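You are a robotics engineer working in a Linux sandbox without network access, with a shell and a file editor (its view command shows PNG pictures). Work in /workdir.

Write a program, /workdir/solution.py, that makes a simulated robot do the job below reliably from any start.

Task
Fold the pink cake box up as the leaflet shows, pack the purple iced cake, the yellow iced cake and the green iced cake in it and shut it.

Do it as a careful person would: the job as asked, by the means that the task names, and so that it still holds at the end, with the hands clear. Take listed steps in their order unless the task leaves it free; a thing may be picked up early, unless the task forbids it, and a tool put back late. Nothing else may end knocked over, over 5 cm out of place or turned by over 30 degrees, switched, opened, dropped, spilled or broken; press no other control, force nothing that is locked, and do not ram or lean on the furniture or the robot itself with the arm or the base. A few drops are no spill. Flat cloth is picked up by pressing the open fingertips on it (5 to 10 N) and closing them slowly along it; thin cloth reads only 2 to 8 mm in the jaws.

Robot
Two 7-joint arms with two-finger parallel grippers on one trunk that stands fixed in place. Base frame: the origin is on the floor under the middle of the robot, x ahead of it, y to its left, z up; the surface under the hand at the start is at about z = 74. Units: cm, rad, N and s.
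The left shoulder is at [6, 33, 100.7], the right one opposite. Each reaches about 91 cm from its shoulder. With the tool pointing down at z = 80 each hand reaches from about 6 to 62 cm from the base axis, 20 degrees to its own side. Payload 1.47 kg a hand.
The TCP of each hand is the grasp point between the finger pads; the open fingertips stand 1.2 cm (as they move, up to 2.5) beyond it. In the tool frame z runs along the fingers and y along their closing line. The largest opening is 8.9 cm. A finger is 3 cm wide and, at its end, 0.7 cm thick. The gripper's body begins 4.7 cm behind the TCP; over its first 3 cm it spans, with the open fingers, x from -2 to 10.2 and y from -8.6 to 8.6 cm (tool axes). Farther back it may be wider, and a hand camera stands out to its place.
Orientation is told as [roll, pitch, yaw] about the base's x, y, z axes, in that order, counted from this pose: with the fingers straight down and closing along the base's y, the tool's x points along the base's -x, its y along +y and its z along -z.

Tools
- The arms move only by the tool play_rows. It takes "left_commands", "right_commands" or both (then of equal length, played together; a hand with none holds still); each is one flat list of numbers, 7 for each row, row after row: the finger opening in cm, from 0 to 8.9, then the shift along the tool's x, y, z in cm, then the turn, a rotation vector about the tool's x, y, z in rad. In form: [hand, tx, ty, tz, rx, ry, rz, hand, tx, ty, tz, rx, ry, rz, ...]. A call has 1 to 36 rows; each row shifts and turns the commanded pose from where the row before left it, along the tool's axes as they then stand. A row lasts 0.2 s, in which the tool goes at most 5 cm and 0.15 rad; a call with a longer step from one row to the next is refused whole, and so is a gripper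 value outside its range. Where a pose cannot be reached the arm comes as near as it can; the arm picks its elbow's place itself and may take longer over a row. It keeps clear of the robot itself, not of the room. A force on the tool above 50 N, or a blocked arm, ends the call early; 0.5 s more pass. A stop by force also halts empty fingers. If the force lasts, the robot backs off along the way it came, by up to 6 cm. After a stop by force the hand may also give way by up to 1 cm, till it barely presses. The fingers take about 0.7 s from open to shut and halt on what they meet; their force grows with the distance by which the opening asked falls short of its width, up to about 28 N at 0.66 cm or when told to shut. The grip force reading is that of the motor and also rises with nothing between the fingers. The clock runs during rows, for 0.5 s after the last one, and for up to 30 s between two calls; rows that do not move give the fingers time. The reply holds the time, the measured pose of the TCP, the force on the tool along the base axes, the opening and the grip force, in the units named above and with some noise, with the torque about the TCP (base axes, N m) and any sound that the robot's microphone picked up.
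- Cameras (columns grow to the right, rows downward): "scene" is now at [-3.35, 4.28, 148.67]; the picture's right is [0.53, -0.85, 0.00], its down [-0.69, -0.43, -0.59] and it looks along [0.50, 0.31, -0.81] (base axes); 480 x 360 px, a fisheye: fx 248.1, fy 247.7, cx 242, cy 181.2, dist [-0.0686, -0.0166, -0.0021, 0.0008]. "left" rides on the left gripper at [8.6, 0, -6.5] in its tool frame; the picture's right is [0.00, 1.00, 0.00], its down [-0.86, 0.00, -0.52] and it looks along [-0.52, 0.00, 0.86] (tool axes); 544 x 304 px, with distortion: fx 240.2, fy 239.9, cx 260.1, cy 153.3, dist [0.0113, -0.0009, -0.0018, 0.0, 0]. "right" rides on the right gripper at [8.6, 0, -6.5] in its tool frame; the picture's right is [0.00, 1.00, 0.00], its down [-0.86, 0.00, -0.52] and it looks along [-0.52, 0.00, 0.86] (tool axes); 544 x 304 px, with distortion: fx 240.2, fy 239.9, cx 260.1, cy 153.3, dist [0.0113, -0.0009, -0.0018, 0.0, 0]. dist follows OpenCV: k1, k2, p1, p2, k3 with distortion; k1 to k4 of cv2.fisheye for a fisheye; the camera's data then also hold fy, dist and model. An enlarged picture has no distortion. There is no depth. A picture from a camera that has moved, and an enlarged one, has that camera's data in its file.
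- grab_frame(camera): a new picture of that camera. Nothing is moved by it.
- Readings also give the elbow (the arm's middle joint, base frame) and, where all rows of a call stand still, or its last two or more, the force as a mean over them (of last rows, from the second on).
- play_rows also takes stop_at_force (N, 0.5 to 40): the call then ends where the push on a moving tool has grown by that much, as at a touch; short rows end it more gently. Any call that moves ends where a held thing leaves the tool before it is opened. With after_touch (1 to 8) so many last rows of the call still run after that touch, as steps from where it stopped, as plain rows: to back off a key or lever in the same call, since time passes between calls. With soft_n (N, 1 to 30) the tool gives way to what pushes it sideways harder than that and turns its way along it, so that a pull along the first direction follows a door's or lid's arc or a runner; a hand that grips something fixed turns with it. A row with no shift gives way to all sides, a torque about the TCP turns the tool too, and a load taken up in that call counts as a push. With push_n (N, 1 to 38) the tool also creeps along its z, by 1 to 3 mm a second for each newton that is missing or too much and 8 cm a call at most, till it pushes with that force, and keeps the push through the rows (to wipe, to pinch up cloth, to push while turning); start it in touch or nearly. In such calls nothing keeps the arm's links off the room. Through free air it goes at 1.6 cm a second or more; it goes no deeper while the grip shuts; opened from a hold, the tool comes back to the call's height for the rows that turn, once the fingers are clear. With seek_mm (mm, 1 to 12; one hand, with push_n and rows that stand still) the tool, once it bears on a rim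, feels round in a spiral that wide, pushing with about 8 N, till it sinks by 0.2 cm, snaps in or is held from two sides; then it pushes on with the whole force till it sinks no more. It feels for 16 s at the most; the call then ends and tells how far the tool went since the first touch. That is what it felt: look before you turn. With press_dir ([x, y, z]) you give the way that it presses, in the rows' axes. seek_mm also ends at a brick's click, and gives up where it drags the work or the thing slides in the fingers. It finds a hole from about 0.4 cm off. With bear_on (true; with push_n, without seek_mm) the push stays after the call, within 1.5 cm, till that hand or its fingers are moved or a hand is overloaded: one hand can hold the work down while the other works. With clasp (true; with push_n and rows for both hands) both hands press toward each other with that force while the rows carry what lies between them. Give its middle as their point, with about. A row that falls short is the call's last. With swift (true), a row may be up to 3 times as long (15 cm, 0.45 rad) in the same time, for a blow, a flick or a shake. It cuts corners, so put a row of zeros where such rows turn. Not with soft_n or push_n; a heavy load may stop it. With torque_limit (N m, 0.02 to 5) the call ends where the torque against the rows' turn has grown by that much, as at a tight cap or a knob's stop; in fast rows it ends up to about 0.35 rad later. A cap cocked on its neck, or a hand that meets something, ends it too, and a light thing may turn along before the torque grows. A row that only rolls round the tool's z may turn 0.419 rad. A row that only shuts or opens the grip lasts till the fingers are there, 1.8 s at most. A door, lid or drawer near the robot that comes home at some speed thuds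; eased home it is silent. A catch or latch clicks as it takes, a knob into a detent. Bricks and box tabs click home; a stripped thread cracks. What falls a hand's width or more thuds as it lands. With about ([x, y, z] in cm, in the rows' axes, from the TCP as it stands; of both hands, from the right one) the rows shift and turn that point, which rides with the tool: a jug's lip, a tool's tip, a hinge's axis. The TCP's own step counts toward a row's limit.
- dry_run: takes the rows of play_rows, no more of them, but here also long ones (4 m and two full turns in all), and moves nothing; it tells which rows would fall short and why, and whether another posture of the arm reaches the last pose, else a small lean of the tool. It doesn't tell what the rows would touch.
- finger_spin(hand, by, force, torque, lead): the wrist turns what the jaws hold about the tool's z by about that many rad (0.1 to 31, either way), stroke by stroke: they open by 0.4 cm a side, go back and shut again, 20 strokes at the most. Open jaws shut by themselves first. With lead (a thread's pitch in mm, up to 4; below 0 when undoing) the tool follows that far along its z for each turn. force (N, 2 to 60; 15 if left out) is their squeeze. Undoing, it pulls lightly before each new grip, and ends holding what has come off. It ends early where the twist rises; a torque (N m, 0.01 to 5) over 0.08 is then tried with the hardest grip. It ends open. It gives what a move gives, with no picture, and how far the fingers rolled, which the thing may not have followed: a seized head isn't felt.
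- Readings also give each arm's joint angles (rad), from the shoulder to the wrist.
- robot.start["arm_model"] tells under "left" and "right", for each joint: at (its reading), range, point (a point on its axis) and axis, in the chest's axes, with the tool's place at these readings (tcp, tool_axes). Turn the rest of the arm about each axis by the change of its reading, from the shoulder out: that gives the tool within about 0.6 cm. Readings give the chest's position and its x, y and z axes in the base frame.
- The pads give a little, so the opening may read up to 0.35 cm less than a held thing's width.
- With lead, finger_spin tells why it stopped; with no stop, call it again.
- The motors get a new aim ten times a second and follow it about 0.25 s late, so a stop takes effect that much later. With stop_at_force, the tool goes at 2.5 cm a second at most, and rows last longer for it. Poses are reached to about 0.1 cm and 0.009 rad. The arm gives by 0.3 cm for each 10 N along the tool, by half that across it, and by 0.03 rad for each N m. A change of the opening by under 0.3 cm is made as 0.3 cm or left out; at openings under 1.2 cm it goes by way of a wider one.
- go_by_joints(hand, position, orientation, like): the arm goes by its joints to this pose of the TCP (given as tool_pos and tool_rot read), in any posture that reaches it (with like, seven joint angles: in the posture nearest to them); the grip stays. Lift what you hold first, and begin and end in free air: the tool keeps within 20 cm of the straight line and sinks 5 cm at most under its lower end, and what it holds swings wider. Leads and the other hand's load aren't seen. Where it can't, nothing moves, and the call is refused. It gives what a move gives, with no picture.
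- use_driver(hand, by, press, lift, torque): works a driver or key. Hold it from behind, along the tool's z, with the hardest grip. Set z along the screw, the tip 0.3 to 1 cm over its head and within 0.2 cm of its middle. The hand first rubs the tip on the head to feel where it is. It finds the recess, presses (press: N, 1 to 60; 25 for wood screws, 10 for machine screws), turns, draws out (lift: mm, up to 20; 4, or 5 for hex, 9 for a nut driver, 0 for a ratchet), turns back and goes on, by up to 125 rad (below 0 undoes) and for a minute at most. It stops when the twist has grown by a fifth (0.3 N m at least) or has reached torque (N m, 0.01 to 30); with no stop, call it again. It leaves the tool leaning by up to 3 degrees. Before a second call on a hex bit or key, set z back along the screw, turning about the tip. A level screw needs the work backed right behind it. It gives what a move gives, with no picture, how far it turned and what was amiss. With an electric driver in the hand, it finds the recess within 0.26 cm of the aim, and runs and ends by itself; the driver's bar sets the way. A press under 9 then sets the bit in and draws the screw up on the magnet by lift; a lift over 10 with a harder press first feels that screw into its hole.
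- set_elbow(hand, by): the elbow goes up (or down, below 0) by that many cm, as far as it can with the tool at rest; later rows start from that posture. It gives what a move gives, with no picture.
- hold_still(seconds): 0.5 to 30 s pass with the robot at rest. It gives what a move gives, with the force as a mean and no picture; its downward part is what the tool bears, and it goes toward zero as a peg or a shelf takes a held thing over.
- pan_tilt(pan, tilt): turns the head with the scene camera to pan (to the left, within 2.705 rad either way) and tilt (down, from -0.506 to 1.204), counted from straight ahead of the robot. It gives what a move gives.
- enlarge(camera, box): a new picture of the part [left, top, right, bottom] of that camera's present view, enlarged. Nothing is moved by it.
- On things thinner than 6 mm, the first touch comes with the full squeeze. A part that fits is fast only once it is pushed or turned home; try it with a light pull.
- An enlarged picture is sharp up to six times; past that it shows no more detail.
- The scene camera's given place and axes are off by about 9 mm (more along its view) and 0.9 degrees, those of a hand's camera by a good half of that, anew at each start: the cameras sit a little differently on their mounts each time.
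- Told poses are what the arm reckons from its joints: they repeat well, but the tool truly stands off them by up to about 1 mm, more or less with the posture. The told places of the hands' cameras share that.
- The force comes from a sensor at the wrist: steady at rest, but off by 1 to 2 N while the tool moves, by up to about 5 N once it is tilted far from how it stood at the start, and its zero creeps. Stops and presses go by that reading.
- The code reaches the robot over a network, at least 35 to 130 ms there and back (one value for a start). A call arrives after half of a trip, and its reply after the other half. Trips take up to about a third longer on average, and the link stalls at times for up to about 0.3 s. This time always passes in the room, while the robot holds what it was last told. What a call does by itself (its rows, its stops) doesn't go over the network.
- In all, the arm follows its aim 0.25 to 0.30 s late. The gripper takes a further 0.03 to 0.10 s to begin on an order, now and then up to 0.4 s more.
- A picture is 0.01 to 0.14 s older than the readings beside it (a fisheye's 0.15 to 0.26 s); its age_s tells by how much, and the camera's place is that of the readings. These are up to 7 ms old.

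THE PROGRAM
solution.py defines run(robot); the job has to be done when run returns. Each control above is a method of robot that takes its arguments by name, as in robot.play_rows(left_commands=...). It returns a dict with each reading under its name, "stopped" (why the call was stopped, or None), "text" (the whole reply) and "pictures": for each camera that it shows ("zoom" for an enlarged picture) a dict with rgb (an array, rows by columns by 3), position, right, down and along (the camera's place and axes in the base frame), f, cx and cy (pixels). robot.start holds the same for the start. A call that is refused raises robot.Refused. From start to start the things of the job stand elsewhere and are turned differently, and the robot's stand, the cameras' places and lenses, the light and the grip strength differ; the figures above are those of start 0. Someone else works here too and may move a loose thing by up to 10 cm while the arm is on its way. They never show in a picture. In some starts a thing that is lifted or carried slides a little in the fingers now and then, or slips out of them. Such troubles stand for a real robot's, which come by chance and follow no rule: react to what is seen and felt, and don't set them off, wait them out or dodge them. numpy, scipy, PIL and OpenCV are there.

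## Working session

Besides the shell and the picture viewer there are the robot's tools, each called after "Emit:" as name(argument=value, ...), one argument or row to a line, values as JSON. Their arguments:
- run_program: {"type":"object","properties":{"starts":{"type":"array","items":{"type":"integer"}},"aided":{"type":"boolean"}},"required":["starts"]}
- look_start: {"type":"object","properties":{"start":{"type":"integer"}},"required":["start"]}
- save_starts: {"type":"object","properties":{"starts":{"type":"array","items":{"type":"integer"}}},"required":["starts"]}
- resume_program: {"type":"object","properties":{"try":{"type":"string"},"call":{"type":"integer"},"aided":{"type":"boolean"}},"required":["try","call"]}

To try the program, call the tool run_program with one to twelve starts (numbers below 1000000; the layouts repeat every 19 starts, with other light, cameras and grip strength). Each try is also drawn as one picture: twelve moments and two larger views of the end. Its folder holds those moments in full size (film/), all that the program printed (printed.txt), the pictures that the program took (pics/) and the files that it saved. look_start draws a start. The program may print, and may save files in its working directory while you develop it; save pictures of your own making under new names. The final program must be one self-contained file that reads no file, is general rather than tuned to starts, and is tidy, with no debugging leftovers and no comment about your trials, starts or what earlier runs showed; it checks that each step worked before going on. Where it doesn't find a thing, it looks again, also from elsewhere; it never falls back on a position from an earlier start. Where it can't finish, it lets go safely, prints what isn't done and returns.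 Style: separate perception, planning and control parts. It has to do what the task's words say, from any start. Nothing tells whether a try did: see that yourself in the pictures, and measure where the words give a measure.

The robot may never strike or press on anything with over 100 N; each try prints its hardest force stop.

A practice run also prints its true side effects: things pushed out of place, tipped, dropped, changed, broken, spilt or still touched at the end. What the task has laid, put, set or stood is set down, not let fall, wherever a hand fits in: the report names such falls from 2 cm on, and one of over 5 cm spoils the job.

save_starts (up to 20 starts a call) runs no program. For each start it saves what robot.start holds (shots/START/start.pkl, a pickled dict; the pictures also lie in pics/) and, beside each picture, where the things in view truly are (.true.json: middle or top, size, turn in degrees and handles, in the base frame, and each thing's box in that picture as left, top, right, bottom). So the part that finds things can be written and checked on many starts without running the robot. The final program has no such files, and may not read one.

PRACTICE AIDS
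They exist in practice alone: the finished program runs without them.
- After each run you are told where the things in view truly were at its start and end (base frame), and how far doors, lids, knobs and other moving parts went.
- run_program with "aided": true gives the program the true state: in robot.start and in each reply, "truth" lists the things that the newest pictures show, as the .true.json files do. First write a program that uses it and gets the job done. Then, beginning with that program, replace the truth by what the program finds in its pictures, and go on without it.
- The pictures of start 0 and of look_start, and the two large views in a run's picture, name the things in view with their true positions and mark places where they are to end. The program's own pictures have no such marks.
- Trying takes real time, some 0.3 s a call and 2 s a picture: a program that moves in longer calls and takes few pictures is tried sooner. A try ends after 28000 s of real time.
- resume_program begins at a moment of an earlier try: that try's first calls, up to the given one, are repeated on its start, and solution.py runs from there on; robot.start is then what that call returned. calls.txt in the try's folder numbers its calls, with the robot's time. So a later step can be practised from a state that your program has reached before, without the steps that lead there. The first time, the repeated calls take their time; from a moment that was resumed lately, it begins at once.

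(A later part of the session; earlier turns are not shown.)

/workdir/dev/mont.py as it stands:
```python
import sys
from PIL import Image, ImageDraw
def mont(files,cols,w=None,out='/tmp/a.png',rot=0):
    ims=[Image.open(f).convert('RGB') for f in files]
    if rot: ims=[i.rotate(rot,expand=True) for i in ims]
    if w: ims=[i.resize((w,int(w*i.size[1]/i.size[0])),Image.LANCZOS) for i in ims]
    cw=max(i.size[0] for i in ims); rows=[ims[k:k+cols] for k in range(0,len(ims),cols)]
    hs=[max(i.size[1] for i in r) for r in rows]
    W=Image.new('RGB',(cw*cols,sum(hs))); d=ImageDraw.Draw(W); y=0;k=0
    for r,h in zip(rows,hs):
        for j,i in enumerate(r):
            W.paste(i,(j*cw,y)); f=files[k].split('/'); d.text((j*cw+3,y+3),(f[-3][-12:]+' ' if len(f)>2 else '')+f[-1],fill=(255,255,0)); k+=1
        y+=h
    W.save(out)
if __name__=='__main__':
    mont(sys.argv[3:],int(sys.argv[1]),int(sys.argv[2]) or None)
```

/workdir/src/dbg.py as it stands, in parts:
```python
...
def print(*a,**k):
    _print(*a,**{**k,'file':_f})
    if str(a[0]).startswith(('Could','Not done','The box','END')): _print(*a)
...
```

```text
truly, at the start (base frame, cm): pink cake box middle [46.5, 19.9, 74.1], turned -72.0 degrees; purple iced cake middle [53.7, 43.2, 75.2], turned -58.0 degrees; pink cake box inside top [46.7, 20.0, 74.3], turned -72.0 degrees; yellow iced cake middle [29.3, 34.1, 75.2], turned 91.0 degrees; green iced cake middle [35.3, -13.0, 75.2], turned -87.0 degrees; pink cake box right side middle [49.8, 9.6, 74.1], turned to 0.0 degrees (shut 90.0, open 0.0); pink cake box right front ear middle [41.1, 6.9, 74.1], turned to -0.0 degrees (shut 90.0, open 0.0); pink cake box right back ear middle [58.1, 12.3, 74.1], turned to 0.0 degrees (shut 90.0, open 0.0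); pink cake box left side middle [43.2, 30.2, 74.1], turned to 0.0 degrees (shut 90.0, open 0.0); pink cake box left front ear middle [34.6, 27.5, 74.1], turned to -0.0 degrees (shut 90.0, open 0.0); pink cake box front wall middle [38.1, 17.2, 74.1], turned to -0.0 degrees (shut 90.0, open 0.0); pink cake box right lid wing middle [66.0, 15.8, 74.1], turned to 0.0 degrees (shut 90.0, open 0.0); pink cake box wall top middle [35.7, 16.5, 74.1], turned to -0.0 degrees (shut 90.0, open 0.0); pink cake box left back ear middle [51.6, 32.8, 74.1], turned to 0.0 degrees (shut 90.0, open 0.0); pink cake box back wall middle [54.9, 22.6, 74.1], turned to -0.0 degrees (shut 90.0, open 0.0); pink cake box inner wall middle [33.4, 15.7, 74.1], turned to 0.0 degrees (shut 90.0, open 0.0)
truly, at the end (base frame, cm): pink cake box middle [47.0, 2.2, 74.1], turned -3.0 degrees; purple iced cake middle [42.3, 2.9, 75.5], turned -92.0 degrees; pink cake box inside top [47.0, 2.4, 74.3], turned -3.0 degrees; yellow iced cake middle [47.2, 2.7, 75.5], turned 87.0 degrees; green iced cake middle [52.0, 2.5, 75.5], turned -92.0 degrees; napkin middle [53.0, -34.4, 75.9], its own corners [[51.6, -37.1, 74.0], [42.5, -32.7, 74.1], [51.8, -25.9, 74.6], [65.9, -41.5, 74.1]], 24% lying open; pink cake box wall top middle [46.7, -4.2, 78.5], turned to 82.0 degrees (shut 90.0, open 0.0); pink cake box front wall middle [46.7, -4.5, 76.3], turned to 89.4 degrees (shut 90.0, open 0.0); pink cake box inner wall middle [46.7, -3.8, 76.4], turned to 96.9 degrees (shut 90.0, open 0.0); pink cake box lid flap middle [46.8, -3.3, 76.7], turned to 86.5 degrees (shut 90.0, open 0.0); pink cake box right front ear middle [52.6, -4.4, 76.3], turned to 89.6 degrees (shut 90.0, open 0.0); pink cake box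 back wall middle [47.3, 9.0, 76.3], turned to 87.0 degrees (shut 90.0, open 0.0); pink cake box left back ear middle [41.1, 8.8, 76.3], turned to 89.4 degrees (shut 90.0, open 0.0); pink cake box right back ear middle [53.5, 8.2, 76.2], turned to 89.4 degrees (shut 90.0, open 0.0); pink cake box lid middle [47.0, 2.9, 78.4], turned to 93.0 degrees (shut 90.0, open 0.0); pink cake box left lid wing middle [38.9, 3.0, 76.8], turned to 91.0 degrees (shut 90.0, open 0.0)
truly, parts that move: pink cake box right side turns from 90 (shut) to 0 (open) degrees: 0 at the start, 0 to 158.4 on the way, 90.9 at the end; pink cake box right front ear turns from 90 (shut) to 0 (open) degrees: -0 at the start, -71.4 to 146.7 on the way, 89.6 at the end; pink cake box right back ear turns from 90 (shut) to 0 (open) degrees: 0 at the start, -71.3 to 146.1 on the way, 89.4 at the end; pink cake box left side turns from 90 (shut) to 0 (open) degrees: 0 at the start, 0 to 158 on the way, 90.8 at the end; pink cake box left front ear turns from 90 (shut) to 0 (open) degrees: -0 at the start, -70.1 to 149.3 on the way, 89.6 at the end; pink cake box front wall turns from 90 (shut) to 0 (open) degrees: -0 at the start, -0 to 90.7 on the way, 89.4 at the end; pink cake box right lid wing turns from 90 (shut) to 0 (open) degrees: 0 at the start, 0 to 159.9 on the way, 94.9 at the end; pink cake box wall top turns from 90 (shut) to 0 (open) degrees: -0 at the start, -0.1 to 98.7 on the way, 82 at the end
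The box is folded, packed and shut.

start 1079: the program ran to its end; ended at 1124 s after 717 calls; force stops 0; side effects: none; picture: runs/095_start1079/film.png
truly, at the start (base frame, cm): pink cake box middle [55.6, 18.4, 74.1], turned -79.0 degrees; purple iced cake middle [52.5, 40.1, 75.2], turned -140.0 degrees; pink cake box inside top [55.8, 18.5, 74.3], turned -79.0 degrees; yellow iced cake middle [43.6, 43.1, 75.2], turned 116.0 degrees; green iced cake middle [69.0, -6.2, 75.2], turned -78.0 degrees; pink cake box left front ear middle [44.6, 27.3, 74.1], turned to -0.0 degrees (shut 90.0, open 0.0); pink cake box left side middle [53.5, 29.1, 74.1], turned to 0.0 degrees (shut 90.0, open 0.0); pink cake box right front ear middle [48.9, 6.1, 74.1], turned to -0.0 degrees (shut 90.0, open 0.0); pink cake box left back ear middle [62.1, 30.8, 74.1], turned to 0.0 degrees (shut 90.0, open 0.0); pink cake box inner wall middle [42.1, 15.7, 74.1], turned to 0.0 degrees (shut 90.0, open 0.0); pink cake box front wall middle [46.9, 16.7, 74.1], turned to -0.0 degrees (shut 90.0, open 0.0); pink cake box wall top middle [44.5, 16.2, 74.1], turned to -0.0 degrees (shut 90.0, open 0.0); pink cake box right side middle [57.7, 7.8, 74.1], turned to 0.0 degrees (shut 90.0, open 0.0); pink cake box back wall middle [64.2, 20.2, 74.1], turned to -0.0 degrees (shut 90.0, open 0.0); pink cake box left lid wing middle [70.7, 31.5, 74.1], turned to 0.0 degrees (shut 90.0, open 0.0)
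truly, at the end (base frame, cm): pink cake box middle [50.1, 2.4, 74.1], turned -4.0 degrees; purple iced cake middle [45.1, 3.3, 75.5], turned -94.0 degrees; pink cake box inside top [50.1, 2.6, 74.3], turned -4.0 degrees; yellow iced cake middle [50.2, 2.9, 75.5], turned 88.0 degrees; napkin middle [63.1, -34.4, 75.9], its own corners [[61.6, -37.1, 74.0], [52.6, -32.7, 74.1], [61.8, -25.9, 74.6], [75.9, -41.4, 74.1]], 24% lying open; pink cake box wall top middle [49.7, -3.9, 78.5], turned to 81.1 degrees (shut 90.0, open 0.0); pink cake box front wall middle [49.6, -4.3, 76.3], turned to 89.4 degrees (shut 90.0, open 0.0); pink cake box inner wall middle [49.7, -3.5, 76.4], turned to 97.9 degrees (shut 90.0, open 0.0); pink cake box left front ear middle [43.8, -3.5, 76.3], turned to 89.6 degrees (shut 90.0, open 0.0); pink cake box lid flap middle [49.7, -3.1, 76.8], turned to 86.8 degrees (shut 90.0, open 0.0); pink cake box right front ear middle [55.6, -4.3, 76.3], turned to 89.6 degrees (shut 90.0, open 0.0); pink cake box left back ear middle [44.4, 9.2, 76.3], turned to 89.4 degrees (shut 90.0, open 0.0); pink cake box back wall middle [50.6, 9.2, 76.3], turned to 87.0 degrees (shut 90.0, open 0.0); pink cake box right back ear middle [56.7, 8.3, 76.3], turned to 89.4 degrees (shut 90.0, open 0.0); pink cake box lid middle [50.2, 3.1, 78.5], turned to 92.6 degrees (shut 90.0, open 0.0); pink cake box left lid wing middle [42.0, 3.4, 76.9], turned to 92.4 degrees (shut 90.0, open 0.0)
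truly, parts that move: pink cake box left front ear turns from 90 (shut) to 0 (open) degrees: -0 at the start, -71.6 to 149.1 on the way, 89.6 at the end; pink cake box left side turns from 90 (shut) to 0 (open) degrees: 0 at the start, 0 to 158.5 on the way, 90.9 at the end; pink cake box right front ear turns from 90 (shut) to 0 (open) degrees: -0 at the start, -72.3 to 146.5 on the way, 89.6 at the end; pink cake box left back ear turns from 90 (shut) to 0 (open) degrees: 0 at the start, -71.6 to 144.5 on the way, 89.4 at the end; pink cake box inner wall turns from 90 (shut) to 0 (open) degrees: 0 at the start, 0 to 109 on the way, 97.9 at the end; pink cake box front wall turns from 90 (shut) to 0 (open) degrees: -0 at the start, -0.1 to 90.7 on the way, 89.4 at the end; pink cake box wall top turns from 90 (shut) to 0 (open) degrees: -0 at the start, -0.1 to 99 on the way, 81.1 at the end; pink cake box right side turns from 90 (shut) to 0 (open) degrees: 0 at the start, -0.1 to 158.7 on the way, 90.8 at the end
The box is folded, packed and shut.
```

```bash
cd /workdir; F=""; for s in 1063 1064 1069 1071 1079; do L=($(ls runs/095_start$s/pics/*_right.png | sort -V | tail -3)); F="$F ${L[1]} ${L[2]}"; done; python3 dev/mont.py 2 420 $F; md5sum solution.py dev/keep/final5.py runs/095_start1063/solution.py; python3 -m pyflakes solution.py; awk 'length>120' solution.py | wc -l; grep -n -i -E "open\(|pickle|truth|debug|start [0-9]|layout|todo" solution.py; grep -c "print(" solution.py; grep -h "Could not" runs/09[45]_*/printed.txt | sort | uniq -c
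```

```text
edc2a9e6c101429dc2ad8119b5b750ea  solution.py
edc2a9e6c101429dc2ad8119b5b750ea  dev/keep/final5.py
edc2a9e6c101429dc2ad8119b5b750ea  runs/095_start1063/solution.py
0
2
      1 Could not fold the far side: the edge slipped off the pad
      1 Could not fold the far wing: the edge slipped off the pad
      4 Could not fold the flap: the edge slipped off the pad
      1 Could not pack the yellow cake: stopped (left hand): the held thing left the tool; the commanded pose is now the measured one
python3.13: No module named pyflakes
```

View /tmp/a.png

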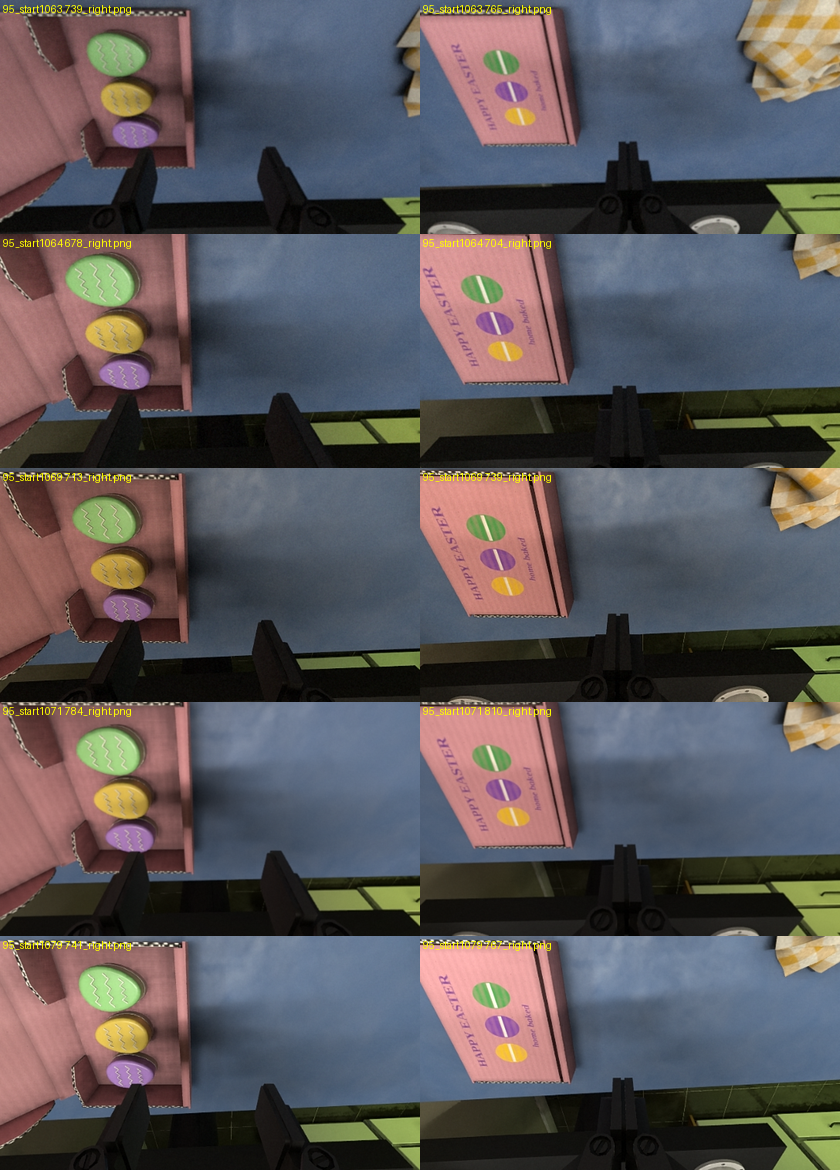

